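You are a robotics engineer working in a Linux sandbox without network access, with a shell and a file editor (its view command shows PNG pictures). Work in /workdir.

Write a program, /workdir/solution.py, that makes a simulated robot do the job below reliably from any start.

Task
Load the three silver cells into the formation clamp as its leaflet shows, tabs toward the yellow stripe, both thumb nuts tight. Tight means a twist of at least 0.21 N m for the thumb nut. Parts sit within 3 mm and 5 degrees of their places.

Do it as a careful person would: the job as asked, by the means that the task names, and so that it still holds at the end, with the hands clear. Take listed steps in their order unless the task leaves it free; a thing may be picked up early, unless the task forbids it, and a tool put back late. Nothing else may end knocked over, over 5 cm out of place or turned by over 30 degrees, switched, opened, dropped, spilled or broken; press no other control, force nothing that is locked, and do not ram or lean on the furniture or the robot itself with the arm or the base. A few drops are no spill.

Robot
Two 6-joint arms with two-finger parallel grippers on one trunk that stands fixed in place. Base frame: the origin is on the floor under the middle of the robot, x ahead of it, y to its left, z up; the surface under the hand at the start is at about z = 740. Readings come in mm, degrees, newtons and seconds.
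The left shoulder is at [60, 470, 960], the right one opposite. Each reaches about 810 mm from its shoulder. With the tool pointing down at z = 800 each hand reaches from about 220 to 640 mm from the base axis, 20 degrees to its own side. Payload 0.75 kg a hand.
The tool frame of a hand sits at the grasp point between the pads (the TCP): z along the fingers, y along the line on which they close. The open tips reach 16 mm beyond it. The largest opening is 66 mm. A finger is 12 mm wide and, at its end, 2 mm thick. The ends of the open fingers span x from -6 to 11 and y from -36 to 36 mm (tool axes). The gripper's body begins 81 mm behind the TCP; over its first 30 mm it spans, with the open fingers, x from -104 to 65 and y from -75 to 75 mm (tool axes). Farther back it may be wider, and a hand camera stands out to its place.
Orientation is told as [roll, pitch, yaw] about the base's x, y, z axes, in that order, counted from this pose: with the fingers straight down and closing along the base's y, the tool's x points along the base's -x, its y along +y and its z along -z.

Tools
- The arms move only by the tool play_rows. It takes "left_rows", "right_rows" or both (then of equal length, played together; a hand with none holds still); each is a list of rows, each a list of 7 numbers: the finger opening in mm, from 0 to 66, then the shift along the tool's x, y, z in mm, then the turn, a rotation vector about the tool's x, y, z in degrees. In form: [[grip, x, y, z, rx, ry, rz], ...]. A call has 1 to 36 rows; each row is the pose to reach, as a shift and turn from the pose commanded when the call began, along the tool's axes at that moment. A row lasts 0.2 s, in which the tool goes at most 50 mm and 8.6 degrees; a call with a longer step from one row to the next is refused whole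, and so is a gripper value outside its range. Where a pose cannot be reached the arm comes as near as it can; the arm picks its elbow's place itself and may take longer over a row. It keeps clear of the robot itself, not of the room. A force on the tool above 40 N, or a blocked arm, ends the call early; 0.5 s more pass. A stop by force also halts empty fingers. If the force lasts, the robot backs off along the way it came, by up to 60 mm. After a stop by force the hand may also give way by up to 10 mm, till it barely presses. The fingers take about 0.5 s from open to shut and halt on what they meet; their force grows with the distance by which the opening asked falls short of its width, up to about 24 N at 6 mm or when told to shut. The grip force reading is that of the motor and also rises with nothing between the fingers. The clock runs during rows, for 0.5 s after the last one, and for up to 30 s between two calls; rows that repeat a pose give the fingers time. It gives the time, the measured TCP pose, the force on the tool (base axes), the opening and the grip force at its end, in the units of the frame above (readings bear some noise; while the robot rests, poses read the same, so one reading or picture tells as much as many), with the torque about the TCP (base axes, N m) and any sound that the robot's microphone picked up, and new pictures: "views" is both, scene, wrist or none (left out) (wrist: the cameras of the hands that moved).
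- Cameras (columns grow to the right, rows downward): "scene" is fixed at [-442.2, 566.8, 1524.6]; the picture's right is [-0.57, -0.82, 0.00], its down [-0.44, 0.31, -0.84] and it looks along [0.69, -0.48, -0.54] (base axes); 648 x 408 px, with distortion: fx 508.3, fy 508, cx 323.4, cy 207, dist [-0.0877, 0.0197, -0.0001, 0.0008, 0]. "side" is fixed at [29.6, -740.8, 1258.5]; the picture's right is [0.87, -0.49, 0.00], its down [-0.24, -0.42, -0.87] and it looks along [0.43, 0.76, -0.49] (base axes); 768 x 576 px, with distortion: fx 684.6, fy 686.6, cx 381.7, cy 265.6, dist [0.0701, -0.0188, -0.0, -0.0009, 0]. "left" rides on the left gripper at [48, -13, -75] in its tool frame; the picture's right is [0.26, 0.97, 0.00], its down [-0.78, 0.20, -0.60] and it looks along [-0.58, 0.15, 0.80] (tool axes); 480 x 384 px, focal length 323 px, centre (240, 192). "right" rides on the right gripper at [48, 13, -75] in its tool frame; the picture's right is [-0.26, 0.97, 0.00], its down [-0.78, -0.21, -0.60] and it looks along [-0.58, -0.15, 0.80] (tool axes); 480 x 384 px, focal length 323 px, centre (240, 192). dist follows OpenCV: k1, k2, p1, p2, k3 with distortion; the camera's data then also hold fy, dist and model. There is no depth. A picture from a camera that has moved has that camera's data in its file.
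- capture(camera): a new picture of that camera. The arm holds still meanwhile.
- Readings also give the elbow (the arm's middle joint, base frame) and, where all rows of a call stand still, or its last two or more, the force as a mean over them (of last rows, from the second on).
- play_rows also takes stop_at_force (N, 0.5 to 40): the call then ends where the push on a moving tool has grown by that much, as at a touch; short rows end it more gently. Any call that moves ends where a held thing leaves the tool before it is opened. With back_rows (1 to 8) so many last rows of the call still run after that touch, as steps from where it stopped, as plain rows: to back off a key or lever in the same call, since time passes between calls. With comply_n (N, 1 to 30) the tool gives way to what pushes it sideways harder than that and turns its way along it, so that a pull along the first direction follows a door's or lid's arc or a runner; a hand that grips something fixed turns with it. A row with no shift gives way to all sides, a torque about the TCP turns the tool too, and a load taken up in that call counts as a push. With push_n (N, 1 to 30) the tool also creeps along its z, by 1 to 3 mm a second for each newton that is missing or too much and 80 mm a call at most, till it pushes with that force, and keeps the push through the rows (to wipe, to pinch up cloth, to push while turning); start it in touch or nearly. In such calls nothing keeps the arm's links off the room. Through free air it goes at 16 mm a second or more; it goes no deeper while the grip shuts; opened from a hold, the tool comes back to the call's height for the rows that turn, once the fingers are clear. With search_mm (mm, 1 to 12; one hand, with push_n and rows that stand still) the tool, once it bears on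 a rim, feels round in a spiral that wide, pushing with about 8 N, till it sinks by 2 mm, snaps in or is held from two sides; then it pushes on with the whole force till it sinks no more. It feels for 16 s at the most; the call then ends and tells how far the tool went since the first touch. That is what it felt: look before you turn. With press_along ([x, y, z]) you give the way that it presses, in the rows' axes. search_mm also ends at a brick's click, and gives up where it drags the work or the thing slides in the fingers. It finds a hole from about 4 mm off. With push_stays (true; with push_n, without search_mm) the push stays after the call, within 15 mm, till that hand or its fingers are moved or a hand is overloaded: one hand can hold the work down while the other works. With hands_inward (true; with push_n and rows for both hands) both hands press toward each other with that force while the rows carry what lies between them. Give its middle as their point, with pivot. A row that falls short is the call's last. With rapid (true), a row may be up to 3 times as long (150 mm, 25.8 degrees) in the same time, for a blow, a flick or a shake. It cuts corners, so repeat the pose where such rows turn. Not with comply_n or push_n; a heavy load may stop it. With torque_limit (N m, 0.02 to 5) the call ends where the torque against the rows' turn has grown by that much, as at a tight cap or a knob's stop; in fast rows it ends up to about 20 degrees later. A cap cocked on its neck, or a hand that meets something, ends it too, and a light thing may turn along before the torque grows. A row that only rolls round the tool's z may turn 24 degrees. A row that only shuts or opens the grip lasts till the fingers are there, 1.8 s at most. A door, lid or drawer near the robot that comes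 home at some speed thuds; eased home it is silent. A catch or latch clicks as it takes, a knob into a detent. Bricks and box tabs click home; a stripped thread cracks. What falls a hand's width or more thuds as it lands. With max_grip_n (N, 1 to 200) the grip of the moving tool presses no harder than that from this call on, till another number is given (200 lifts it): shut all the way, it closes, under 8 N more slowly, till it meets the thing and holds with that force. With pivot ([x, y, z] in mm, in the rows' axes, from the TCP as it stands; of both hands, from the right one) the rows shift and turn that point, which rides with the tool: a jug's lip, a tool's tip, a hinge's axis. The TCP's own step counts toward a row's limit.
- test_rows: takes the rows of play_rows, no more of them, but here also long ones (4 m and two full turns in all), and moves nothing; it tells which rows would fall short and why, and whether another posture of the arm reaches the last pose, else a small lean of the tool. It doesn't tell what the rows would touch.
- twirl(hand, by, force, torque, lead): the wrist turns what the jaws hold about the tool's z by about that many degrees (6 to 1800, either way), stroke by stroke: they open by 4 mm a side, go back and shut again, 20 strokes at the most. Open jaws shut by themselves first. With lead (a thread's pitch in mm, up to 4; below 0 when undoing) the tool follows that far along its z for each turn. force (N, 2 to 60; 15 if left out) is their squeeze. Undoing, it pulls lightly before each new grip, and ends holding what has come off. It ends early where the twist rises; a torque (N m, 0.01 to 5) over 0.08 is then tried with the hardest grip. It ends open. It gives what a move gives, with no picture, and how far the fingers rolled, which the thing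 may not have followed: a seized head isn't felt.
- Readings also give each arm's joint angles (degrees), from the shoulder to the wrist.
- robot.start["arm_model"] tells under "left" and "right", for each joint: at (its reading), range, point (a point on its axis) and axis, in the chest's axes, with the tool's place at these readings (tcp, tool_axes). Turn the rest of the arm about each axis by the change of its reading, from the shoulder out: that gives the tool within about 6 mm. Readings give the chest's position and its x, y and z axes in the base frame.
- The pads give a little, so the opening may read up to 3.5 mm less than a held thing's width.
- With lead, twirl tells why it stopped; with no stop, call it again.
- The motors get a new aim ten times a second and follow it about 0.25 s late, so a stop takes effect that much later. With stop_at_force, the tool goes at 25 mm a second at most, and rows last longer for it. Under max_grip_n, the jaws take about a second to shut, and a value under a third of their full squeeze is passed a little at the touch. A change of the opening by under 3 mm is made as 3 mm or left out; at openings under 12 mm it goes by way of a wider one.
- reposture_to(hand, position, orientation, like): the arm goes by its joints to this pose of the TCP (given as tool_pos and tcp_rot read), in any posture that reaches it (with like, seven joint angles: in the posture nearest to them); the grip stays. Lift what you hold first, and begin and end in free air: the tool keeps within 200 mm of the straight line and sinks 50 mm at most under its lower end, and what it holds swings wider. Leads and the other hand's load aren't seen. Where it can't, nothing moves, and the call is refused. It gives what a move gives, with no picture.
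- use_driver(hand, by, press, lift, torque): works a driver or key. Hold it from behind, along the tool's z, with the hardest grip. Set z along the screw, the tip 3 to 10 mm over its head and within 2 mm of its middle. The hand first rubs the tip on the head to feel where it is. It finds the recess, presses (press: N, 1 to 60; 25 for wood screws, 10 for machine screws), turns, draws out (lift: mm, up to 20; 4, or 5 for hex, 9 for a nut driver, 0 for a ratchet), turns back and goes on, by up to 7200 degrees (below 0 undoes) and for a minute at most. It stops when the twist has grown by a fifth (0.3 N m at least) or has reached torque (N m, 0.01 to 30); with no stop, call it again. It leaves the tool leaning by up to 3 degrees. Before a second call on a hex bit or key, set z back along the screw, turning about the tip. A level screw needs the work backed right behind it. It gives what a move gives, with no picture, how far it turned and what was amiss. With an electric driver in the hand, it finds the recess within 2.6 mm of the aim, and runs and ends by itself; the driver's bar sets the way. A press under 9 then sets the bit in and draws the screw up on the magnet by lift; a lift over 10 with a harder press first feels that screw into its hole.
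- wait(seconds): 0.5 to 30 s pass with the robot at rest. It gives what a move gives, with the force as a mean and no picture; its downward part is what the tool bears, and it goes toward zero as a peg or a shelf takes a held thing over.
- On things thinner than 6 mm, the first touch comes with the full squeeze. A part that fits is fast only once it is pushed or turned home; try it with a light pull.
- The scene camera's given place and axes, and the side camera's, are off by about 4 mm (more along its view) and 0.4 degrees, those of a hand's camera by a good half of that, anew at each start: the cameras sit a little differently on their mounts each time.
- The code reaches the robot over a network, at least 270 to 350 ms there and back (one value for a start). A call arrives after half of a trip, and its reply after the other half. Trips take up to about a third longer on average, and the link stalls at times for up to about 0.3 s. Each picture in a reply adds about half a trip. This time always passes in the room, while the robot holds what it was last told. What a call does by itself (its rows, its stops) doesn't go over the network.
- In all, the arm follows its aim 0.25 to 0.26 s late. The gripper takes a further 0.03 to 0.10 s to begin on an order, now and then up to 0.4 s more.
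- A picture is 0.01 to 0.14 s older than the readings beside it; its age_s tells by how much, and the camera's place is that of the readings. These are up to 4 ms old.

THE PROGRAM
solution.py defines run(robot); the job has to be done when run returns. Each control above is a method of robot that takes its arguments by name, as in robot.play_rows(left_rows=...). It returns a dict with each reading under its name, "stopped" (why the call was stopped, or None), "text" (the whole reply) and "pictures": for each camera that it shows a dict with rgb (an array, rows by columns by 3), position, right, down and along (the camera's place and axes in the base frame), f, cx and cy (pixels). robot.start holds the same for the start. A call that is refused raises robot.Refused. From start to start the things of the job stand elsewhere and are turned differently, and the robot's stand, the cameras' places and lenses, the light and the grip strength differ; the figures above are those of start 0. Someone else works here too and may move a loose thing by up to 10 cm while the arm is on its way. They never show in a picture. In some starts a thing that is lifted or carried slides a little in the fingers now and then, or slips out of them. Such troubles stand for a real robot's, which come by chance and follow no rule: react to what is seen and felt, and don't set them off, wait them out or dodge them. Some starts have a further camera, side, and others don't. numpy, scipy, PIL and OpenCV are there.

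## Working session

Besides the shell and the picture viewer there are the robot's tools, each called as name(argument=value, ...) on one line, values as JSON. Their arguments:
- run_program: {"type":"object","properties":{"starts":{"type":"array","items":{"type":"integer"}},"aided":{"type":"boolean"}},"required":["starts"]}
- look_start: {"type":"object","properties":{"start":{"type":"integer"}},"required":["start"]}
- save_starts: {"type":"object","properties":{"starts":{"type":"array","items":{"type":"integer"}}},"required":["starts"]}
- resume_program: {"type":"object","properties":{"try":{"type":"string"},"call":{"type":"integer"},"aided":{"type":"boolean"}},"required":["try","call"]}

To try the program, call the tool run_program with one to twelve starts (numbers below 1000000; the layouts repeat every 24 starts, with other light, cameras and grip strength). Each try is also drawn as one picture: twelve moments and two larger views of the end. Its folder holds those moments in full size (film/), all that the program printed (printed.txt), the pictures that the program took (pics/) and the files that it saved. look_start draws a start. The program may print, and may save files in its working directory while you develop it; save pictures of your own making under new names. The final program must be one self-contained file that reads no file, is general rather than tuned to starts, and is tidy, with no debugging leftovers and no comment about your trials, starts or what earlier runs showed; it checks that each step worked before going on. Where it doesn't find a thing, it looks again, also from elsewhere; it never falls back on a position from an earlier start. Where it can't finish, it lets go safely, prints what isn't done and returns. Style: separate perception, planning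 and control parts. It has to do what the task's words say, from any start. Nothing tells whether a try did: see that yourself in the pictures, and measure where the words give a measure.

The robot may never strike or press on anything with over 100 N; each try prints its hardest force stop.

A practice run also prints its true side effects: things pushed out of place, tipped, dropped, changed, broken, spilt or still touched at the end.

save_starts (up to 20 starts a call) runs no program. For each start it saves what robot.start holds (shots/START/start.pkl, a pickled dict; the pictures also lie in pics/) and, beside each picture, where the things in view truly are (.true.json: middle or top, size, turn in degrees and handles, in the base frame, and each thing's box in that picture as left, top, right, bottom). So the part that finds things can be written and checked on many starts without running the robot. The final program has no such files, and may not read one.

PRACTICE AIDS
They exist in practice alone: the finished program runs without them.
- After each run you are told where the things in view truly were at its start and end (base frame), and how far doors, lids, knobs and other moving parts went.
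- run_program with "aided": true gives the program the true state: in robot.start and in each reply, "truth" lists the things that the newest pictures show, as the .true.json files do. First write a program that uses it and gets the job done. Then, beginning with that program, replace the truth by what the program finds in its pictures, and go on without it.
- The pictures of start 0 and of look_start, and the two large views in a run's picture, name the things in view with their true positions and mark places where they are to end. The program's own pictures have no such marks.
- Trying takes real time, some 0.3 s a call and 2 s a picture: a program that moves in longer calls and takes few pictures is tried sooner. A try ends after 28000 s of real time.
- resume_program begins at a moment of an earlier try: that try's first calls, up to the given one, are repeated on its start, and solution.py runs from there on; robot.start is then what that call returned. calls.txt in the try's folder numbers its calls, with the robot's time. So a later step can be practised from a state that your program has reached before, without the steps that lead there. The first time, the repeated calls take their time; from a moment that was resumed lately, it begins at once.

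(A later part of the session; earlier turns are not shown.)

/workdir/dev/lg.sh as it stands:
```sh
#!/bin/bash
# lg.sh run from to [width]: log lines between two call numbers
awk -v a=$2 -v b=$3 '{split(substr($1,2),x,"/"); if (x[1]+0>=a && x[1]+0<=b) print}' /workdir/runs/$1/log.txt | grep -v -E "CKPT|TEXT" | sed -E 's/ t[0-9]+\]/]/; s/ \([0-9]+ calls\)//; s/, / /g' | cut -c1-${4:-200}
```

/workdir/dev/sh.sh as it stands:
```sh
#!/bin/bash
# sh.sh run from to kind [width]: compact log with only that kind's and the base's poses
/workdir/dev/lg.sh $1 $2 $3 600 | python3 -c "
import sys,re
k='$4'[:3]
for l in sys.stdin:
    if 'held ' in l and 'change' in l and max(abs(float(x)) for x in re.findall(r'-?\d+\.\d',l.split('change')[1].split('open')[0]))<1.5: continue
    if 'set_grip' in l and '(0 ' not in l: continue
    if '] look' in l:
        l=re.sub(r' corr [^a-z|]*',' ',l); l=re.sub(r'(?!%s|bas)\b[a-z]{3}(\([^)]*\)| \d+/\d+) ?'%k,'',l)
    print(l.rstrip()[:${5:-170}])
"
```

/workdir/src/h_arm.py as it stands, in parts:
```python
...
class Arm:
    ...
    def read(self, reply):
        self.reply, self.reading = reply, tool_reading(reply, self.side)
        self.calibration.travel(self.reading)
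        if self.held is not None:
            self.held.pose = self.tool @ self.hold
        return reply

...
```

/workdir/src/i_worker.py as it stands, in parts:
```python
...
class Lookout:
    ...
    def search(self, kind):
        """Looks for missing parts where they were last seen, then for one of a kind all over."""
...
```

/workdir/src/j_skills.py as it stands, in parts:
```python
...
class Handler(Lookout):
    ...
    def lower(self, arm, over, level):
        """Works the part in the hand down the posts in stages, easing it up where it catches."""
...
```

```bash
cd /workdir; dev/sh.sh 033_start45 690 960 nut 200 | grep -v -E "^\[[0-9/]+\] (align|set_grip)" | cut -c1-170 | head -150
```

```text
[694/175] screw (240 38)[0.13] -> 240 False tips [1.1 -1.3 4.8] tw=0.14 open 28.5
[697/175] swing_back 240 h=91.3 tips [-1.3 -1.4 4.7]
[698/176] look r (-2 -71 96) bas 19/27 nut 89/93 | nut(-0.3 -70.3 90.7 y-0.0 t0.0)
[705/176] STOPPED play_rows stopped in row 30 (right hand): the torque grew by the amount asked; the commanded pose is now the measured one
[705/176] !!! SETBACK the right arm was stopped: stopped in row 30 (right hand): the torque grew by the amount asked; the commanded pose is now the measured one
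[705/176] screw (240 38)[0.13] -> 206 True tips [1.3 -0.7 5.1] tw=-0.15 open 28.5
[707/176] swing_back 206 h=90.6 tips [-1.3 1.4 3.0]
[708/177] look r (-2 -69 94) bas 15/21 nut 84/93 | nut(-0.4 -70.3 90.3 y0.0 t0.1)
[711/177] screw (5 10)[] -> 4 False tips [-0.7 -0.4 5.9] tw=0.28 open 29.0
[712/177] screw (5 10)[] -> 4 False tips [-0.8 -0.3 5.8] tw=0.28 open 29.1
[713/177] screw (5 10)[] -> 4 False tips [-0.9 -0.2 6.0] tw=0.19 open 29.0
[714/177] screw (5 10)[] -> 5 False tips [-0.5 -0.5 6.0] tw=0.18 open 28.7
[715/177] screw (5 10)[] -> 4 False tips [-0.0 -0.3 6.0] tw=0.24 open 28.4
[716/177] screw (5 10)[] -> 4 False tips [0.7 -0.2 6.3] tw=0.43 open 28.5
[717/177] screw (5 10)[] -> 4 False tips [1.6 -0.5 6.1] tw=0.32 open 28.8
[718/177] screw (5 10)[] -> 4 False tips [2.2 -0.7 5.8] tw=0.31 open 29.0
[719/177] screw (5 10)[] -> 5 False tips [3.1 -1.1 5.8] tw=0.24 open 29.1
[722/177] swing_back 39 h=90.6 tips [3.0 0.7 3.9]
[722/177] tighten peak 0.32
[723/178] look r (3 -69 95) bas 15/20 nut 84/93 | nut(-0.4 -70.3 90.3 y0.0 t0.0)
[727/178] STOPPED play_rows stopped in row 7 (right hand): the torque grew by the amount asked; the commanded pose is now the measured one
[727/178] !!! SETBACK the right arm was stopped: stopped in row 7 (right hand): the torque grew by the amount asked; the commanded pose is now the measured one
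[727/178] screw (240 38)[0.13] -> 28 True tips [-4.2 0.6 7.9] tw=-0.23 open 28.5
[729/178] swing_back 28 h=90.5 tips [-0.8 -0.3 5.4]
[730/179] look r (-1 -70 96) bas 15/20 nut 82/93 | nut(-0.4 -70.4 90.2 y0.0 t0.0)
[732/179] screw (5 10)[] -> 4 False tips [-0.6 -0.4 5.6] tw=0.38 open 29.0
[733/179] screw (5 10)[] -> 4 False tips [-0.8 -0.0 5.7] tw=0.32 open 29.1
[734/179] screw (5 10)[] -> 4 False tips [-0.4 -0.0 5.7] tw=0.24 open 29.1
[735/179] screw (5 10)[] -> 4 False tips [0.7 -0.0 5.6] tw=0.20 open 28.9
[736/179] screw (5 10)[] -> 4 False tips [0.9 -0.0 5.6] tw=0.15 open 28.5
[737/179] screw (5 10)[] -> 4 False tips [1.2 -0.1 5.6] tw=0.38 open 28.4
[738/179] screw (5 10)[] -> 3 False tips [1.3 -0.4 5.3] tw=0.52 open 28.6
[739/179] screw (5 10)[] -> 4 False tips [1.8 -0.6 5.2] tw=0.39 open 28.9
[740/179] screw (5 10)[] -> 4 False tips [2.2 -0.9 5.1] tw=0.27 open 29.1
[743/179] swing_back 36 h=90.5 tips [2.6 1.3 3.7]
[743/179] tighten peak 0.39
[744/179] glide [-1.6 -1.7 -3.5] [-0.2 0.4 0.3]
[744/179] === wind 0.2725957604447173
[744/179] stroke_for ('left' '(1.2 70.6 115.3 y-15.0 t166.0)' 60)
[751/179] idle_twist 0.125
[752/180] look l (1 73 108) bas 14/16 nut 79/93 | nut(1.1 70.3 92.8 y-1.0 t0.2)
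[753/180] glide [-0.0 0.3 -0.7] [0.0 0.2 0.2]
[754/181] look l (2 71 98) nut 87/93 | nut(1.3 70.2 92.7 y-0.0 t0.1)
[756/181] screw (60 38)[0.13] -> 60 False tips [-0.8 -0.7 4.4] tw=0.13 open 28.4
[759/181] swing_back 60 h=92.7 tips [-1.2 -3.4 2.3]
[760/182] look l (0 67 95) bas 15/17 nut 88/93 | nut(1.2 70.2 92.5 y0.0 t0.0)
[764/182] screw (60 38)[0.13] -> 60 False tips [-1.7 0.3 5.1] tw=0.19 open 28.4
[767/182] swing_back 60 h=92.5 tips [-0.9 0.1 3.9]
[768/183] look l (1 70 97) bas 16/16 nut 82/93 | nut(0.8 70.2 92.3 y0.0 t0.0)
[770/183] screw (60 38)[0.13] -> 60 False tips [-1.6 -0.3 4.3] tw=0.15 open 28.4
[773/183] swing_back 60 h=92.3 tips [-0.1 -1.1 3.4]
[774/184] look l (1 69 96) nut 79/93 | nut(0.7 70.1 91.9 y-0.0 t0.0)
[777/184] screw (60 38)[0.13] -> 59 False tips [-1.3 -1.0 3.9] tw=0.19 open 28.4
[780/184] swing_back 59 h=92.1 tips [-0.6 -0.4 4.1]
[781/185] look l (1 69 96) nut 82/93 | nut(0.5 70.0 91.8 y-0.0 t0.0)
[783/185] screw (60 38)[0.13] -> 60 False tips [-1.1 -0.6 4.2] tw=0.16 open 28.4
[786/185] swing_back 60 h=91.9 tips [0.6 -2.5 4.4]
[787/186] look l (1 67 96) nut 79/93 | nut(0.1 70.1 91.7 y0.0 t0.0)
[790/186] screw (60 38)[0.13] -> 59 False tips [-0.8 -0.7 4.5] tw=0.25 open 28.5
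[793/186] swing_back 59 h=91.7 tips [-1.0 1.4 4.9]
[794/187] look l (-0 71 97) bas 16/16 nut 81/93 | nut(0.2 69.9 91.5 y-0.0 t0.0)
[797/187] screw (60 38)[0.13] -> 60 False tips [-0.6 -0.2 4.9] tw=0.17 open 28.6
[799/187] swing_back 60 h=91.5 tips [0.6 -1.8 4.2]
[800/188] look l (1 68 96) bas 9/16 nut 84/93 | nut(0.1 70.0 91.3 y0.0 t0.1)
[804/188] STOPPED play_rows stopped in row 3 (left hand): the torque grew by the amount asked; the commanded pose is now the measured one
[804/188] !!! SETBACK the left arm was stopped: stopped in row 3 (left hand): the torque grew by the amount asked; the commanded pose is now the measured one
[804/188] screw (60 38)[0.13] -> 11 True tips [-0.5 -0.2 6.0] tw=-0.15 open 28.6
[806/188] swing_back 11 h=91.5 tips [-1.9 1.2 3.6]
[807/189] look l (-2 71 95) bas 10/17 nut 85/93 | nut(0.3 69.8 91.2 y-0.0 t0.0)
[810/189] screw (5 10)[] -> 5 False tips [1.5 -0.6 6.1] tw=0.15 open 28.7
[811/189] screw (5 10)[] -> 4 False tips [2.2 -1.2 6.2] tw=0.34 open 28.5
[812/189] screw (5 10)[] -> 4 False tips [3.0 -1.9 6.1] tw=0.33 open 28.6
[813/189] screw (5 10)[] -> 4 False tips [3.7 -2.6 6.0] tw=0.33 open 28.8
[814/189] screw (5 10)[] -> 5 False tips [4.7 -4.1 6.1] tw=0.24 open 28.8
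[815/189] screw (5 10)[] -> 5 False tips [5.6 -5.9 6.2] tw=0.14 open 28.1
[816/189] screw (5 10)[] -> 4 False tips [5.9 -7.2 6.0] tw=0.24 open 27.5
[817/189] screw (5 10)[] -> 5 False tips [6.0 -8.9 5.9] tw=0.19 open 27.2
[818/189] screw (5 10)[] -> 5 False tips [5.8 -10.7 6.6] tw=0.01 open 25.9
[821/189] swing_back 42 h=91.5 tips [11.5 -4.1 6.1]
[821/189] tighten peak 0.33
[822/190] look l (12 66 97) nut 78/93 | nut(0.3 69.9 90.8 y-0.0 t0.1)
[826/190] STOPPED play_rows stopped in row 3 (left hand): the torque grew by the amount asked; the commanded pose is now the measured one
[826/190] !!! SETBACK the left arm was stopped: stopped in row 3 (left hand): the torque grew by the amount asked; the commanded pose is now the measured one
[826/190] screw (60 38)[0.13] -> 12 True tips [2.8 -1.8 6.4] tw=-0.14 open 28.5
[828/190] swing_back 12 h=91.4 tips [2.5 -0.5 4.1]
[829/191] look l (3 69 95) nut 75/93 | nut(0.0 70.0 91.2 y-0.0 t0.0)
[833/191] screw (5 10)[] -> 5 False tips [-0.4 -0.3 5.5] tw=0.11 open 28.7
[834/191] screw (5 10)[] -> 4 False tips [0.1 -0.5 5.5] tw=0.30 open 28.5
[835/191] screw (5 10)[] -> 4 False tips [0.9 -1.1 5.4] tw=0.41 open 28.8
[836/191] screw (5 10)[] -> 4 False tips [1.7 -2.0 5.3] tw=0.26 open 29.1
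[837/191] screw (5 10)[] -> 4 False tips [2.5 -2.4 5.4] tw=0.27 open 29.1
[838/191] screw (5 10)[] -> 5 False tips [2.6 -2.9 5.1] tw=0.17 open 29.1
[839/191] screw (5 10)[] -> 4 False tips [2.6 -3.8 5.4] tw=0.15 open 28.7
[840/191] screw (5 10)[] -> 5 False tips [2.5 -4.4 5.1] tw=0.16 open 28.4
[841/191] screw (5 10)[] -> 4 False tips [2.3 -4.6 5.1] tw=0.26 open 28.3
[844/191] swing_back 39 h=91.4 tips [4.8 -2.0 5.9]
[844/191] tighten peak 0.30
[845/192] look l (5 68 97) nut 71/93 | nut(-0.2 70.1 91.3 y-0.0 t0.0)
[849/192] STOPPED play_rows stopped in row 3 (left hand): the torque grew by the amount asked; the commanded pose is now the measured one
[849/192] !!! SETBACK the left arm was stopped: stopped in row 3 (left hand): the torque grew by the amount asked; the commanded pose is now the measured one
[849/192] screw (60 38)[0.13] -> 11 True tips [0.3 -0.6 3.1] tw=-0.16 open 28.6
[851/192] swing_back 11 h=91.4 tips [0.4 -1.0 3.4]
[852/193] look l (0 69 95) bas 16/16 nut 72/93 | nut(0.2 69.8 91.1 y0.0 t0.0)
[854/193] screw (5 10)[] -> 5 False tips [0.9 -0.4 3.9] tw=0.18 open 28.6
[855/193] screw (5 10)[] -> 4 False tips [1.5 -0.7 3.9] tw=0.33 open 28.4
[856/193] screw (5 10)[] -> 4 False tips [2.4 -1.7 3.7] tw=0.37 open 28.7
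[857/193] screw (5 10)[] -> 4 False tips [3.0 -2.2 3.8] tw=0.35 open 29.0
[858/193] screw (5 10)[] -> 5 False tips [3.4 -3.1 4.0] tw=0.37 open 29.1
[859/193] screw (5 10)[] -> 5 False tips [4.1 -4.6 4.1] tw=0.11 open 28.7
[860/193] screw (5 10)[] -> 5 False tips [4.5 -5.9 4.1] tw=0.13 open 28.3
[861/193] screw (5 10)[] -> 5 False tips [4.7 -7.1 4.1] tw=0.31 open 28.3
[862/193] screw (5 10)[] -> 5 False tips [4.8 -8.5 4.5] tw=0.10 open 27.7
[865/193] swing_back 41 h=91.4 tips [8.2 -4.2 4.4]
[865/193] tighten peak 0.37
[866/193] glide [-0.3 1.1 -6.0] [0.5 0.3 0.1]
[866/193] === wind 0.2409240338088198
[866/193] stroke_for ('right' '(-3.4 -72.1 112.3 y0.0 t180.0)' 240)
[873/193] idle_twist 0.135
[874/194] look r (-3 -68 117) bas 48/74 nut 89/93 | bas(0.0 -0.6 -0.3 y-0.1 t0.1) nut(-0.3 -70.7 90.1 y0.3 t0.0)
[875/194] glide [-2.1 2.6 -2.6] [-0.2 -0.0 0.4]
[876/195] look r (-2 -69 94) bas 14/19 nut 82/93 | nut(-0.3 -70.6 90.4 y0.0 t0.0)
[879/195] STOPPED play_rows stopped in row 13 (right hand): the held thing left the tool; the commanded pose is now the measured one
[879/195] !!! SETBACK something slipped out of the right hand
[881/195] glide [-0.9 -1.1 -4.8] [-0.5 0.5 0.1]
[883/196] look r (-118 -44 182) bas 205/281 nut 92/93 | bas(-0.1 -0.6 -0.1 y0.0 t0.1) nut(-0.1 70.1 91.5 y0.1 t0.1)
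[885/197] look r (-66 -86 176) bas 172/260 nut 92/93 nut 69/72 | bas(-0.1 -0.9 -0.1 y0.0 t0.2) nut(-0.1 70.1 91.5 y0.1 t0.2) nut(0.2 -70.7 90.7 y0.2 t0.0)
[887/198] look r (-154 24 161) bas 96/146 nut 80/82 nut 45/49 | bas(0.1 -0.9 -0.0 y0.1 t0.1) nut(0.0 69.8 91.7 y0.1 t0.2) nut(0.3 -70.9 90.9 y0.2 t0.0)
[887/198] find_clamp !!! (-0.0 -0.8 0.0 y0.0 t0.0)
[887/198] stroke_for ('right' '(-3.5 -71.6 113.1 y0.0 t180.0)' 240)
[893/198] idle_twist 0.121
[894/199] look r (1 -70 121) bas 41/62 nut 93/93 | bas(-0.2 -0.2 0.0 y-0.1 t0.0) nut(-0.5 -70.6 91.1 y0.2 t0.2)
[895/199] glide [1.4 -0.6 0.6] [0.1 -0.2 0.3]
[896/200] look r (1 -71 98) bas 15/19 nut 86/93 | nut(-0.9 -70.6 90.5 y0.0 t0.1)
[900/200] STOPPED play_rows stopped in row 20 (right hand): the held thing left the tool; the commanded pose is now the measured one
[900/200] !!! SETBACK something slipped out of the right hand
[902/200] glide [-1.7 -1.4 -4.7] [-0.5 0.6 0.0]
[904/201] look r (-117 -38 180) bas 207/286 nut 87/93 | bas(-2.6 -0.8 -0.4 y-3.3 t0.3) nut(0.9 69.7 91.5 y-0.1 t0.2)
[906/202] look r (-62 -80 178) bas 175/262 nut 91/93 nut 73/93 | bas(-2.7 -1.7 -0.5 y-3.6 t0.3) nut(1.3 69.1 91.3 y-0.1 t0.2) nut(-7.2 -71.4 90.0 y-3.1 t0.3)
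[908/203] look r (-152 28 163) bas 123/194 nut 87/93 nut 17/21 | bas(-2.9 -2.1 -0.4 y-3.8 t0.3) nut(1.5 68.2 91.6 y-0.1 t0.3)
[908/203] find_clamp !!! (-2.8 -1.5 -0.4 y-3.7 t0.3)
[908/203] stroke_for ('right' '(-10.8 -72.2 112.2 y0.0 t180.0)' 240)
[914/203] idle_twist 0.112
[915/204] look r (-4 -71 121) bas 30/68 nut 15/93 | bas(-3.9 -1.4 -0.4 y-4.6 t0.3)
[916/204] glide [1.7 0.6 4.1] [0.2 -0.3 0.1]
[917/205] look r (-6 -70 100) bas 6/29 nut 12/93 |
[917/205] !!! SETBACK a nut is not on its post
[919/205] glide [-0.7 -0.1 -3.7] [-0.5 0.5 -0.3]
[921/206] look r (-121 -37 182) bas 205/284 nut 90/93 | bas(-4.1 -1.9 -0.3 y-4.2 t0.3) nut(1.6 68.4 91.6 y-0.9 t0.3)
[923/207] look r (-69 -80 174) bas 172/262 nut 91/93 nut 77/93 | bas(-4.3 -2.8 -0.3 y-4.3 t0.3) nut(1.3 67.9 91.5 y-0.9 t0.3) nut(-9.0 -72.1 90.4 y0.3 t0.1)
[925/208] look r (-158 28 159) bas 105/161 nut 90/93 nut 25/28 | bas(-4.1 -2.9 -0.3 y-4.2 t0.3) nut(1.3 67.3 91.7 y-0.9 t0.4)
```

```bash
cd /workdir; cat > dev/t_enter.py <<'E'
import sys,re,glob
kind=sys.argv[1][:3]
for d in sys.argv[2:]:
    L=open(d+'/log.txt').read().split('\n'); on=False; out=[]
    for i,l in enumerate(L):
        if 'plan ===' in l:
            if out: print(d[-11:],' '.join(out))
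            out=[]; on=('=== '+kind) in l and 'final True' in l
            if on: m=re.search(r'\[(\d+)/.*=== \w+ (\w)\w+ grip\((.*?)\) lean (\d+) skew (\d+)',l); out=['[%s] %s g%s L%s:'%(m[1],m[2],m[3].split(',')[1].strip(),m[4])]
        if not on: continue
        if '=== wind' in l or 'stroke_for' in l or 'CKPT' in l: on=False
        if '] feel' in l: out.append('F')
        if 'search' in l.lower() or 'felt' in l.lower() or 'first touch' in l: out.append('S')
        if '] screw' in l: out.append('screw')
        if 'SETBACK' in l: out.append('!!'+l.split('SETBACK')[1][:28])
        if '] look' in l and out and out[-1] in 'FS':
            b=re.search(r'bas\(([-\d.]+) ([-\d.]+) [-\d.]+ y([-\d.]+)',l)
            ms=re.findall(kind+r'\(([-\d.]+) ([-\d.]+) ([-\d.]+) y([-\d.]+) t([-\d.]+)',l)
            h=re.search(r'held (\d+)/(\d+)',L[i-1])
            out.append('(%s|%s)'%(' '.join(max(ms,key=lambda m:float(m[2]))) if ms else '?', '%d%%'%(100*int(h[1])/max(1,int(h[2]))) if h else ''))
    if out: print(d[-11:],' '.join(out))
E
python3 dev/t_enter.py nut runs/033_* | cut -c1-420
```

```text
033_start36 [436] r g0 L12: F (-0.3 69.7 101.2 -14.5 0.3|78%) S (0.5 71.0 97.8 -14.5 0.3|91%) screw
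033_start36 [634] r g0 L0: F (2.0 -71.0 103.0 -0.2 0.2|95%) S (0.1 -69.9 98.5 -0.7 0.5|94%) screw
033_start37 [396] l g0 L16: F (-1.0 70.6 99.6 29.8 1.8|92%) S (-0.9 70.8 97.8 28.9 2.1|87%) screw
033_start37 [534] r g0 L4: F (2.3 -67.1 102.3 90.1 0.3|87%) S (-1.1 -69.8 97.8 90.7 0.6|91%) screw
033_start38 [392] l g0 L4: F (0.4 70.5 98.1 -105.1 1.0|78%) screw
033_start38 [486] r g0 L32: F (5.2 -69.6 104.2 105.3 0.9|98%) S (5.2 -70.1 103.3 106.0 3.6|85%) F (-0.3 -70.2 104.7 104.3 0.2|97%) S (2.5 -68.7 100.0 103.5 1.9|100%) screw
033_start39 [453] r g0 L12: F (0.6 70.3 98.5 -14.6 1.1|72%) screw
033_start39 [607] r g0 L4: F (2.2 -69.2 101.3 89.8 0.5|84%) S (-1.2 -69.8 96.8 90.1 0.5|91%) screw
033_start40 [419] r g0 L20: F (-1.0 69.3 103.5 -14.7 0.6|88%) S (-0.2 71.8 97.7 -14.7 0.5|95%) screw
033_start40 [663] r g0 L24: !! the nut needs another grasp
033_start40 [694] r g0 L8: F (2.4 -70.7 102.3 90.2 0.6|90%) S (-0.0 -69.2 97.7 90.1 0.4|90%) screw
033_start41 [664] l g0 L16: F (0.8 69.0 99.1 -100.1 0.6|91%) screw
033_start41 [900] r g0 L8: F (13.6 -70.4 99.0 -25.0 0.7|72%) screw
033_start42 [386] l g0 L16: F (-0.0 69.5 99.6 -104.5 0.6|95%) S (0.2 69.9 98.5 -105.8 0.8|94%) screw
033_start42 [644] r g0 L4: F (0.3 -69.2 99.7 -29.5 1.2|86%) S (1.0 -68.7 98.0 -29.7 0.2|88%) screw
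033_start44 [380] r g0 L12: F (0.1 70.4 98.9 -15.1 1.0|70%) screw
033_start44 [529] r g0 L16: F (0.1 -71.0 101.0 89.9 0.7|82%) S (0.0 -70.6 101.0 91.1 1.2|88%) F (-2.4 -71.5 100.7 88.4 2.1|94%) S (-2.0 -71.4 100.9 87.2 4.3|97%) F (-4.0 -67.9 106.3 87.2 0.2|91%) S (-6.8 -72.6 101.6 87.7 2.5|83%) F (-9.2 -72.4 99.0 85.7 0.8|88%) screw
033_start45 [380] l g0 L16: F (0.3 69.8 98.1 -105.3 0.7|89%) screw
033_start45 [587] r g0 L8: F (0.0 -70.6 98.6 -150.1 0.9|79%) screw
033_start46 [448] r g0 L8: F (0.6 70.4 98.8 -15.2 0.7|76%) screw
033_start46 [604] r g0 L40: F (3.0 -66.9 103.8 90.0 0.7|100%) S (-0.5 -70.2 99.3 90.4 1.0|97%) screw
033_start47 [472] r g0 L12: F (-0.0 70.4 99.0 -15.0 0.5|77%) screw
033_start47 [642] r g0 L0: !! something slipped out of th
033_start47 [658] r g0 L8: F (1.8 -70.6 101.7 90.1 0.4|76%) S (-1.2 -70.1 97.7 92.0 1.0|88%) screw
```

```bash
cd /workdir; python3 dev/t_enter.py bar runs/033_* runs/031_* | cut -c1-620
```

```text
033_start36 [413] r g0 L0: F (-0.3 -0.2 94.9 0.4 0.3|98%) F (-0.3 -0.0 86.5 0.1 0.2|97%)
033_start37 [316] r g0 L8: F (-0.8 -2.0 92.9 179.6 0.9|98%) F (-0.1 -7.6 86.8 -179.7 0.3|88%) !! the bar came off the posts
033_start37 [352] r g0 L8: F (-1.0 -1.5 97.2 0.1 0.6|95%) F (-0.2 -1.0 86.6 -0.3 0.3|94%)
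033_start38 [321] r g0 L8: F (-0.7 -3.8 95.1 179.3 0.4|96%) F (0.5 -3.8 87.3 179.5 1.8|91%) F (0.8 -3.8 88.6 179.5 0.9|97%) F (0.6 -8.0 87.2 179.6 1.7|92%) F (0.9 -4.0 88.5 179.6 0.9|97%) F (0.5 -3.3 85.8 179.8 0.9|97%)
033_start39 [428] r g0 L4: F (1.0 2.0 99.4 0.1 0.4|91%) F (1.0 1.8 85.2 0.1 0.9|100%)
033_start40 [394] r g0 L12: F (-0.6 -3.0 95.7 -179.7 0.8|91%) F (0.3 -1.0 86.5 -179.8 0.3|95%)
033_start41 [406] r g0 L24: F (4.6 0.3 102.7 179.8 0.8|75%) F (-1.0 -0.8 103.4 180.0 1.5|76%) F (1.8 -0.0 103.1 179.9 1.3|78%) F (0.2 0.5 103.4 179.7 1.4|79%) F (-0.6 -1.0 96.9 179.8 5.4|76%) F (0.6 -7.1 99.8 180.0 2.3|70%) F (3.1 3.6 94.9 179.3 7.5|78%) !! the bar did not go onto the
033_start41 [484] r g0 L20: F (1.6 -1.9 98.2 -0.6 4.1|72%) F (-2.6 -0.1 97.5 0.1 5.0|71%) F (1.9 -7.1 99.3 0.3 2.0|66%) F (1.6 -9.2 96.1 1.6 2.3|47%) F (0.9 -1.1 101.9 0.3 6.7|55%) F (1.4 -0.0 94.5 0.9 5.9|49%) F (2.6 -1.6 91.2 1.8 5.4|38%) F (1.9 -8.8 88.9 -1.7 5.2|42%) F (-0.0 -7.6 89.3 -1.3 5.2|38%) F (-2.9 -7.4 88.9 -1.6 5.7|38%) !! the bar came off the posts
033_start41 [576] r g20 L16: !! the clamp is not where it w !! the bar is not where it was
033_start41 [611] r g20 L24: F (7.1 0.8 103.1 -174.9 0.3|87%) F (5.1 -3.2 95.1 -174.9 0.7|92%) F (6.9 -1.6 84.8 -175.2 1.4|89%)
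033_start42 [335] r g0 L16: F (0.5 3.2 104.1 -179.8 1.4|89%) F (-0.7 -2.8 97.6 -179.5 1.0|92%) F (-0.0 -2.1 82.8 -179.7 0.5|95%)
033_start44 [357] r g0 L0: F (-0.7 1.0 95.6 0.0 0.3|95%) F (-0.0 0.5 84.1 0.2 0.2|98%)
033_start45 [325] r g0 L20: F (0.2 -1.1 97.8 -179.9 1.2|95%) F (0.3 -0.0 86.5 -179.9 1.2|96%) F (0.4 0.0 86.7 -179.9 1.0|97%) F (0.5 -0.1 86.7 -179.8 0.8|96%)
033_start46 [423] r g0 L0: F (0.4 0.8 95.4 -0.2 0.7|100%) F (0.1 0.1 84.9 -0.3 1.3|100%)
033_start47 [444] r g0 L0: F (-0.7 0.4 94.1 0.2 0.4|98%) F (0.0 -0.7 87.2 -0.3 0.1|97%) F (-0.0 -0.7 84.2 -0.2 0.1|100%)
031_start24 [499] r g0 L16: F (-1.1 -2.3 93.9 0.0 0.6|96%) F (0.5 -2.1 86.8 -0.1 0.2|100%) F (0.8 -1.7 86.5 -0.2 0.8|97%) F (0.5 -2.0 84.8 -0.1 0.8|100%)
031_start26 [444] r g0 L0: F (-1.2 -3.2 93.4 179.7 0.3|96%) F (0.4 -2.7 86.5 179.9 0.4|94%) F (0.5 -2.7 86.5 179.9 0.5|95%) F (-0.6 -2.5 86.6 179.6 0.6|97%) F (0.4 -2.4 86.4 179.8 0.4|97%) F (0.7 -2.4 86.4 179.8 0.6|97%) F (1.0 -2.1 86.5 179.8 0.4|96%) F (1.3 -1.7 86.7 179.8 0.5|96%) F (1.0 -1.8 86.6 179.8 0.5|96%) F (1.2 -1.8 86.4 179.8 0.4|96%) F (1.4 -1.6 86.6 179.8 0.5|98%) F (1.2 -1.5 87.0 179.8 0.2|97%) F (1.3 -1.3 86.5 179.8 0.3|95%) F (1.6 -1.1 86.5 179.8 0.4|97%) F (2.1 -0.9 86.6 179.8 0.4|97%) F (1.2 -0.7 86.3 179.3 0.4|98%) F (1.6 -0.6 86.4 179.5 0.3|98%) F (2.0 -0.7 86.7 179.6 0.4|97%) F (1.8 -0.2 86.
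031_start27 [421] r g0 L20: !! the right arm was stopped: 
031_start27 [427] r g0 L24: !! the right arm was stopped: 
031_start27 [434] r g20 L16: !! the right arm was stopped: 
031_start27 [450] r g-20 L20: !! the right arm was stopped: 
031_start27 [454] r g0 L28: !! the right arm was stopped: 
031_start27 [460] r g0 L16: !! the fingers did not get dow
031_start27 [472] r g-20 L12: F (-0.0 -1.2 93.3 0.3 0.8|98%) F (1.2 -1.0 86.4 0.1 0.4|98%) F (1.4 -1.0 86.5 0.2 0.2|96%) F (1.6 -1.1 86.4 0.2 0.1|96%)
031_start28 [415] r g0 L8: F (-1.9 -2.5 93.6 0.1 0.4|94%) F (-0.3 -2.0 86.2 -0.0 0.6|98%) F (-0.1 -1.9 86.1 0.0 0.6|97%) F (0.1 -1.9 86.4 0.0 0.8|98%) F (-0.1 -1.6 85.8 0.2 0.5|95%) !! the bar is not down on the 
031_start28 [451] r g0 L8: F (-0.0 -1.4 86.1 -179.7 0.6|98%) F (0.3 -1.3 86.1 -179.9 0.8|97%) F (0.3 -0.8 85.9 -179.8 0.6|98%) !! the bar is not down on the 
031_start28 [476] r g0 L16: F (0.7 -0.4 86.8 -0.0 1.1|96%) F (0.8 -0.5 87.2 -0.1 1.4|97%) F (0.2 -0.6 85.5 0.4 0.2|96%)
031_start30 [424] r g0 L0: F (0.1 -0.0 97.6 0.1 0.2|95%) F (-0.1 0.4 86.5 -0.3 0.3|100%) F (0.2 0.4 86.4 -0.3 0.1|97%) F (0.5 0.5 86.4 -0.3 0.1|97%)
031_start31 [598] r g0 L8: F (-1.2 -0.4 94.8 -179.7 0.4|92%) F (-0.2 -0.7 84.0 -179.9 1.1|94%)
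031_start32 [574] r g0 L20: F (3.0 4.1 103.9 -179.6 1.7|89%) F (1.8 1.5 104.0 -179.8 2.0|92%) F (2.2 2.3 103.9 -179.7 1.8|91%) F (1.3 4.2 103.9 -179.6 1.8|92%) F (-0.1 2.4 103.9 -179.7 2.2|91%) F (-0.3 -1.7 103.9 -179.8 1.7|87%) !! the bar did not go onto the
031_start32 [644] r g0 L20: F (2.3 2.3 104.0 -0.0 2.0|91%) F (-1.8 1.8 104.2 0.9 1.8|91%) F (-0.1 3.8 104.1 0.6 2.2|92%) F (2.7 4.2 104.1 0.5 2.0|92%) F (-0.2 -4.7 104.0 0.6 1.7|86%) F (0.7 -1.6 103.6 0.5 1.6|83%) !! the bar did not go onto the
031_start32 [722] r g20 L16: F (-0.2 -2.3 93.4 179.9 1.6|94%) F (1.1 -0.9 88.4 179.9 2.4|95%) F (0.8 -0.9 86.4 -179.9 0.6|98%) F (1.0 -0.9 86.5 180.0 0.8|97%) F (0.9 -0.5 85.9 -179.9 0.4|96%)
031_start34 [460] r g0 L20: F (-0.9 -2.1 96.1 -179.8 0.9|94%) F (0.3 -1.0 83.5 -180.0 0.5|97%)
031_start35 [644] r g0 L20: F (2.1 1.9 102.0 179.6 0.5|93%) F (-0.1 -1.9 95.8 179.8 0.5|93%) F (0.8 -0.5 81.8 179.8 0.6|93%)
```

```bash
cd /workdir; dev/lg.sh 033_start37 316 345 330 | sed -E 's/(car|cel|pla|spr|nut)\([^)]*\) ?//g; s/(car|cel|pla|spr|nut) [0-9]+\/[0-9]+ ?//g' | cut -c1-200; echo; dev/lg.sh 033_start38 328 362 330 | sed -E 's/(car|cel|pla|spr|nut)\([^)]*\) ?//g; s/(car|cel|pla|spr|nut) [0-9]+\/[0-9]+ ?//g' | cut -c1-200
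```

```text
[316/108] look r (-1 -71 94) corr 0.3 -0.1 0.2 bas 115/153 bar 33/60 | bas(-0.1 -0.6 -0.5 y-0.1 t0.1) 
[316/108] plan === bar right grip(0 0 4.5) lean 8 skew 0 cost 1.4 final True (-116.8 33.3 -0.4 y16.0 t0.0) -> (-0.1 -0.6 85.2 y179.9 t0.0)
[318/109] look r (-117 34 46) corr 0.4 -0.2 -0.4 boa 22/23 bas 75/77 bar 104/113 | bas(0.2 -0.5 -0.4 y-0.1 t0.1)
[319/109] glide [2.1 0.1 1.8] [0.3 -0.1 -0.2]
[320/110] look r (-113 29 16) corr 0.1 -0.1 -0.5 bas 56/66 bar 108/117 | bas(0.4 -0.5 -0.4 y-0.2 t0.1)
[322/110] align True [-0.3 -1.3 -1.9] [-0.2 0.5 -0.2]
[323/110] glide [-0.2 -1.4 -2.0] [-0.1 0.1 -0.2]
[324/110] sink [-0.5 -1.7 -0.3] [-0.3 0.1 -0.1] z=0.7 F=[-6.2 -14.0 4.7]
[326/110] set_grip (0 200) -> 23.1 f=25.9
[327/110] glide [-1.2 -1.9 -3.2] [-0.4 0.2 0.0]
[328/111]   held 90/101 change [-0.3 -0.1 0.8] [0.2 -0.1 -0.1] open 23.1
[328/111] look r (-117 26 26) corr 0.2 -0.0 0.3 bas 54/58 bar 90/101 | bas(0.2 -0.6 -0.4 y0.0 t0.1) bar(-117.3 27.8 23.9 y16.1 t0.4)
[331/112]   held 96/104 change [-1.1 -0.1 0.2] [0.1 0.3 0.0] open 23.1
[331/112] look r (1 -0 126) corr 0.5 -0.4 0.4 boa 40/40 bas 44/53 bar 96/104 | bas(0.0 -0.6 -0.3 y-0.1 t0.1) bar(0.6 -3.4 123.5 y-179.5 t0.2)
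[332/112] glide [0.6 -0.1 0.8] [-0.2 0.2 0.1]
[333/113]   held 93/102 change [0.4 -0.1 0.4] [-0.0 -0.5 -0.1] open 23.1
[333/113] look r (1 2 114) corr 0.1 -0.0 -0.0 boa 17/17 bas 39/46 bar 93/102 | bas(-0.1 -0.6 -0.3 y-0.1 t0.1) bar(0.7 -0.2 111.5 y-179.8 t0.6)
[333/113] align True [0.7 0.4 2.5] [-0.6 0.2 0.3]
[334/113] feel [-0.9 -0.7 -4.0] [-1.0 0.6 -0.4] z=93.0 F=[-7.1 -9.9 0.4]
[335/114]   held 93/94 change [-0.6 -0.0 -0.0] [0.1 0.4 -0.1] open 23.1
[335/114] look r (-0 1 96) corr 0.2 -0.1 -0.0 bas 36/41 bar 93/94 | bas(-0.1 -0.6 -0.3 y-0.1 t0.1) bar(-0.8 -2.0 92.9 y179.6 t0.9)
[337/114] align False [0.0 -1.0 -2.7] [-0.5 0.4 -0.3]
[338/114] feel [0.2 -0.9 4.4] [-0.1 0.4 0.4] z=86.6 F=[-8.0 -11.1 5.8]
[339/115]   held 87/98 change [-6.1 0.1 -0.9] [-0.4 -0.2 -0.1] open 23.1
[339/115] look r (0 2 89) corr -0.2 -0.0 0.1 bas 35/40 bar 87/98 | bas(-0.0 -0.5 -0.2 y-0.1 t0.1) bar(-0.1 -7.6 86.8 y-179.7 t0.3)
[339/115] !!! SETBACK the bar came off the posts
[341/115] glide [-0.2 0.2 -1.5] [0.1 -0.1 -0.4]
[344/116]   held 87/103 change [5.8 0.1 0.4] [0.4 1.0 0.3] open 23.1
[344/116] look r (-123 70 24) corr -0.1 -0.0 -0.2 bar 87/103 | bar(-126.0 67.5 21.6 y134.6 t0.8)
[345/116] glide [-0.2 0.3 0.4] [0.1 0.0 0.2]

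[328/117] glide [1.7 0.1 1.3] [0.1 0.2 0.1]
[329/117] sink [0.3 1.0 0.9] [0.3 0.1 0.1] z=1.8 F=[0.6 1.6 3.1]
[330/117] set_grip (0 200) -> 23.0 f=32.6
[331/117] glide [-0.9 -0.4 -3.9] [-0.3 0.0 -0.1]
[332/118]   held 88/99 change [-1.4 -0.3 1.3] [-0.0 -0.4 0.1] open 23.0
[332/118] look r (-130 28 25) corr 0.2 0.0 0.0 bas 55/55 bar 88/99 | bas(0.1 -1.0 -0.3 y-0.3 t0.1) bar(-129.3 29.1 22.1 y-2.9 t0.1)
[335/119]   held 93/101 change [-1.4 0.0 -0.3] [0.1 0.9 0.2] open 23.0
[335/119] look r (2 -4 125) corr 0.1 -0.4 0.3 boa 39/39 bas 50/61 bar 93/101 | bas(0.0 -1.0 -0.2 y-0.3 t0.1) bar(2.1 -5.9 121.6 y179.2 t0.5)
[336/119] glide [-0.4 2.1 0.7] [0.2 -0.2 -0.2]
[337/120]   held 93/100 change [-0.3 -0.0 0.1] [-0.0 0.1 0.0] open 23.0
[337/120] look r (-0 3 115) corr 0.0 -0.0 -0.0 boa 21/21 bas 42/49 bar 93/100 | bas(-0.0 -1.0 -0.2 y-0.3 t0.1) bar(-0.5 0.8 111.6 y179.5 t0.3)
[339/120] align True [0.3 0.6 0.4] [-0.2 -0.5 0.3]
[340/120] feel [-0.9 -1.9 -2.9] [-0.9 0.1 -0.1] z=94.1 F=[-4.6 -5.1 0.0]
[341/121]   held 95/98 change [-0.6 0.3 -1.1] [0.0 1.2 0.2] open 23.0
[341/121] look r (-1 -0 97) corr -0.0 -0.2 0.0 bas 41/48 bar 95/98 | bas(-0.0 -0.9 -0.2 y-0.3 t0.1) bar(-0.7 -3.8 95.1 y179.3 t0.4)
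[343/121] align False [0.6 -2.9 -0.4] [0.2 -0.1 -0.1]
[344/121] feel [0.6 -2.5 5.3] [0.4 0.0 -0.2] z=87.5 F=[-9.2 -13.4 8.4]
[345/122]   held 83/91 change [-0.3 -0.0 0.1] [-0.0 1.4 -0.1] open 23.0
[345/122] look r (1 -0 89) corr -0.0 -0.1 -0.0 bas 39/46 bar 83/91 | bas(0.0 -0.9 -0.1 y-0.3 t0.1) bar(0.5 -3.8 87.3 y179.5 t1.8)
[346/122] glide [0.4 -3.2 -1.7] [-0.5 0.3 -0.1]
[347/123]   held 89/91 change [0.2 0.0 -0.1] [0.0 0.0 -0.0] open 23.0
[347/123] look r (1 -0 95) corr 0.0 -0.0 -0.0 boa 26/26 bas 42/50 bar 89/91 | bas(0.0 -0.9 -0.1 y-0.3 t0.1) bar(0.4 -3.9 92.9 y179.6 t0.6)
[349/123] align False [0.5 -3.0 -0.2] [-0.5 0.3 -0.1]
[350/123] feel [1.0 -2.3 6.2] [0.0 0.4 -0.1] z=88.4 F=[-5.1 -8.9 12.0]
[351/124]   held 90/92 change [-0.5 -0.0 -0.1] [-0.0 0.8 0.1] open 23.0
[351/124] look r (1 0 90) corr -0.2 -0.2 0.0 bas 40/47 bar 90/92 | bas(0.2 -0.7 -0.1 y-0.3 t0.1) bar(0.8 -3.8 88.6 y179.5 t0.9)
[352/124] glide [0.1 -3.4 -1.8] [-0.6 0.1 -0.1]
[353/125]   held 89/90 change [0.3 -0.1 0.6] [-0.1 -0.4 -0.2] open 23.0
[353/125] look r (0 -0 94) corr 0.1 -0.1 -0.1 boa 32/33 bas 41/50 bar 89/90 | bas(0.1 -0.6 -0.1 y-0.3 t0.1) bar(0.2 -3.8 92.2 y179.8 t1.0)
[355/125] align False [0.3 -3.2 -3.0] [-0.7 0.3 -0.2]
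[356/125] feel [0.5 -2.4 4.5] [-0.2 0.7 -0.2] z=86.7 F=[-7.4 -12.2 6.0]
[357/126]   held 88/95 change [-4.8 0.1 -0.7] [0.3 1.5 -0.1] open 23.0
[357/126] look r (1 1 89) corr -0.1 -0.1 0.1 boa 18/18 bas 39/48 bar 88/95 | bas(0.2 -0.5 -0.1 y-0.3 t0.1) bar(0.6 -8.0 87.2 y179.6 t1.7)
[358/126] glide [0.5 -7.7 -5.4] [-1.2 0.8 -0.1]
[359/127]   held 89/91 change [3.5 0.0 0.4] [-0.5 2.2 0.1] open 23.0
[359/127] look r (1 0 90) corr -0.0 -0.1 0.1 boa 33/33 bas 41/49 bar 89/91 | bas(0.2 -0.4 -0.1 y-0.2 t0.1) bar(0.6 -4.8 88.4 y179.5 t1.1)
[360/127] feel [0.8 -4.0 6.3] [0.5 0.2 -0.3] z=88.5 F=[-2.1 -5.7 9.9]
[361/128]   held 89/91 change [0.6 -0.0 -0.0] [-0.1 0.4 -0.1] open 23.0
[361/128] look r (1 1 90) corr -0.1 -0.1 -0.0 boa 33/33 bas 41/49 bar 89/91 | bas(0.2 -0.3 -0.1 y-0.2 t0.1) bar(0.9 -4.0 88.5 y179.6 t0.9)
[362/128] glide [0.2 -3.7 -1.0] [-0.2 0.2 -0.2]
```

```bash
cd /workdir; cat dev/ov.py; python3 - <<'E'
import cv2,numpy as np
ims=[cv2.imread(f'runs/033_start{s}/ov_{n:03d}.jpg') for s,n in((38,120),(38,121),(38,126),(37,115))]
cv2.imwrite('pics/m.png',np.vstack([np.hstack(ims[:2]),np.hstack(ims[2:])]))
E
```

```text
import sys,glob,cv2; sys.path.insert(0,'/workdir/dev')
from mont import mont
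run,cols,k=sys.argv[1],int(sys.argv[2]),float(sys.argv[3]); ims=[]
for n in sys.argv[4:]:
    im=cv2.resize(cv2.imread('%s/ov_%03d.jpg'%(run,int(n))),None,fx=k,fy=k,interpolation=cv2.INTER_AREA); cv2.putText(im,n,(4,18),0,.6,(0,255,255),2); ims.append(im)
mont(ims,cols,'/workdir/pics/m.png')
```

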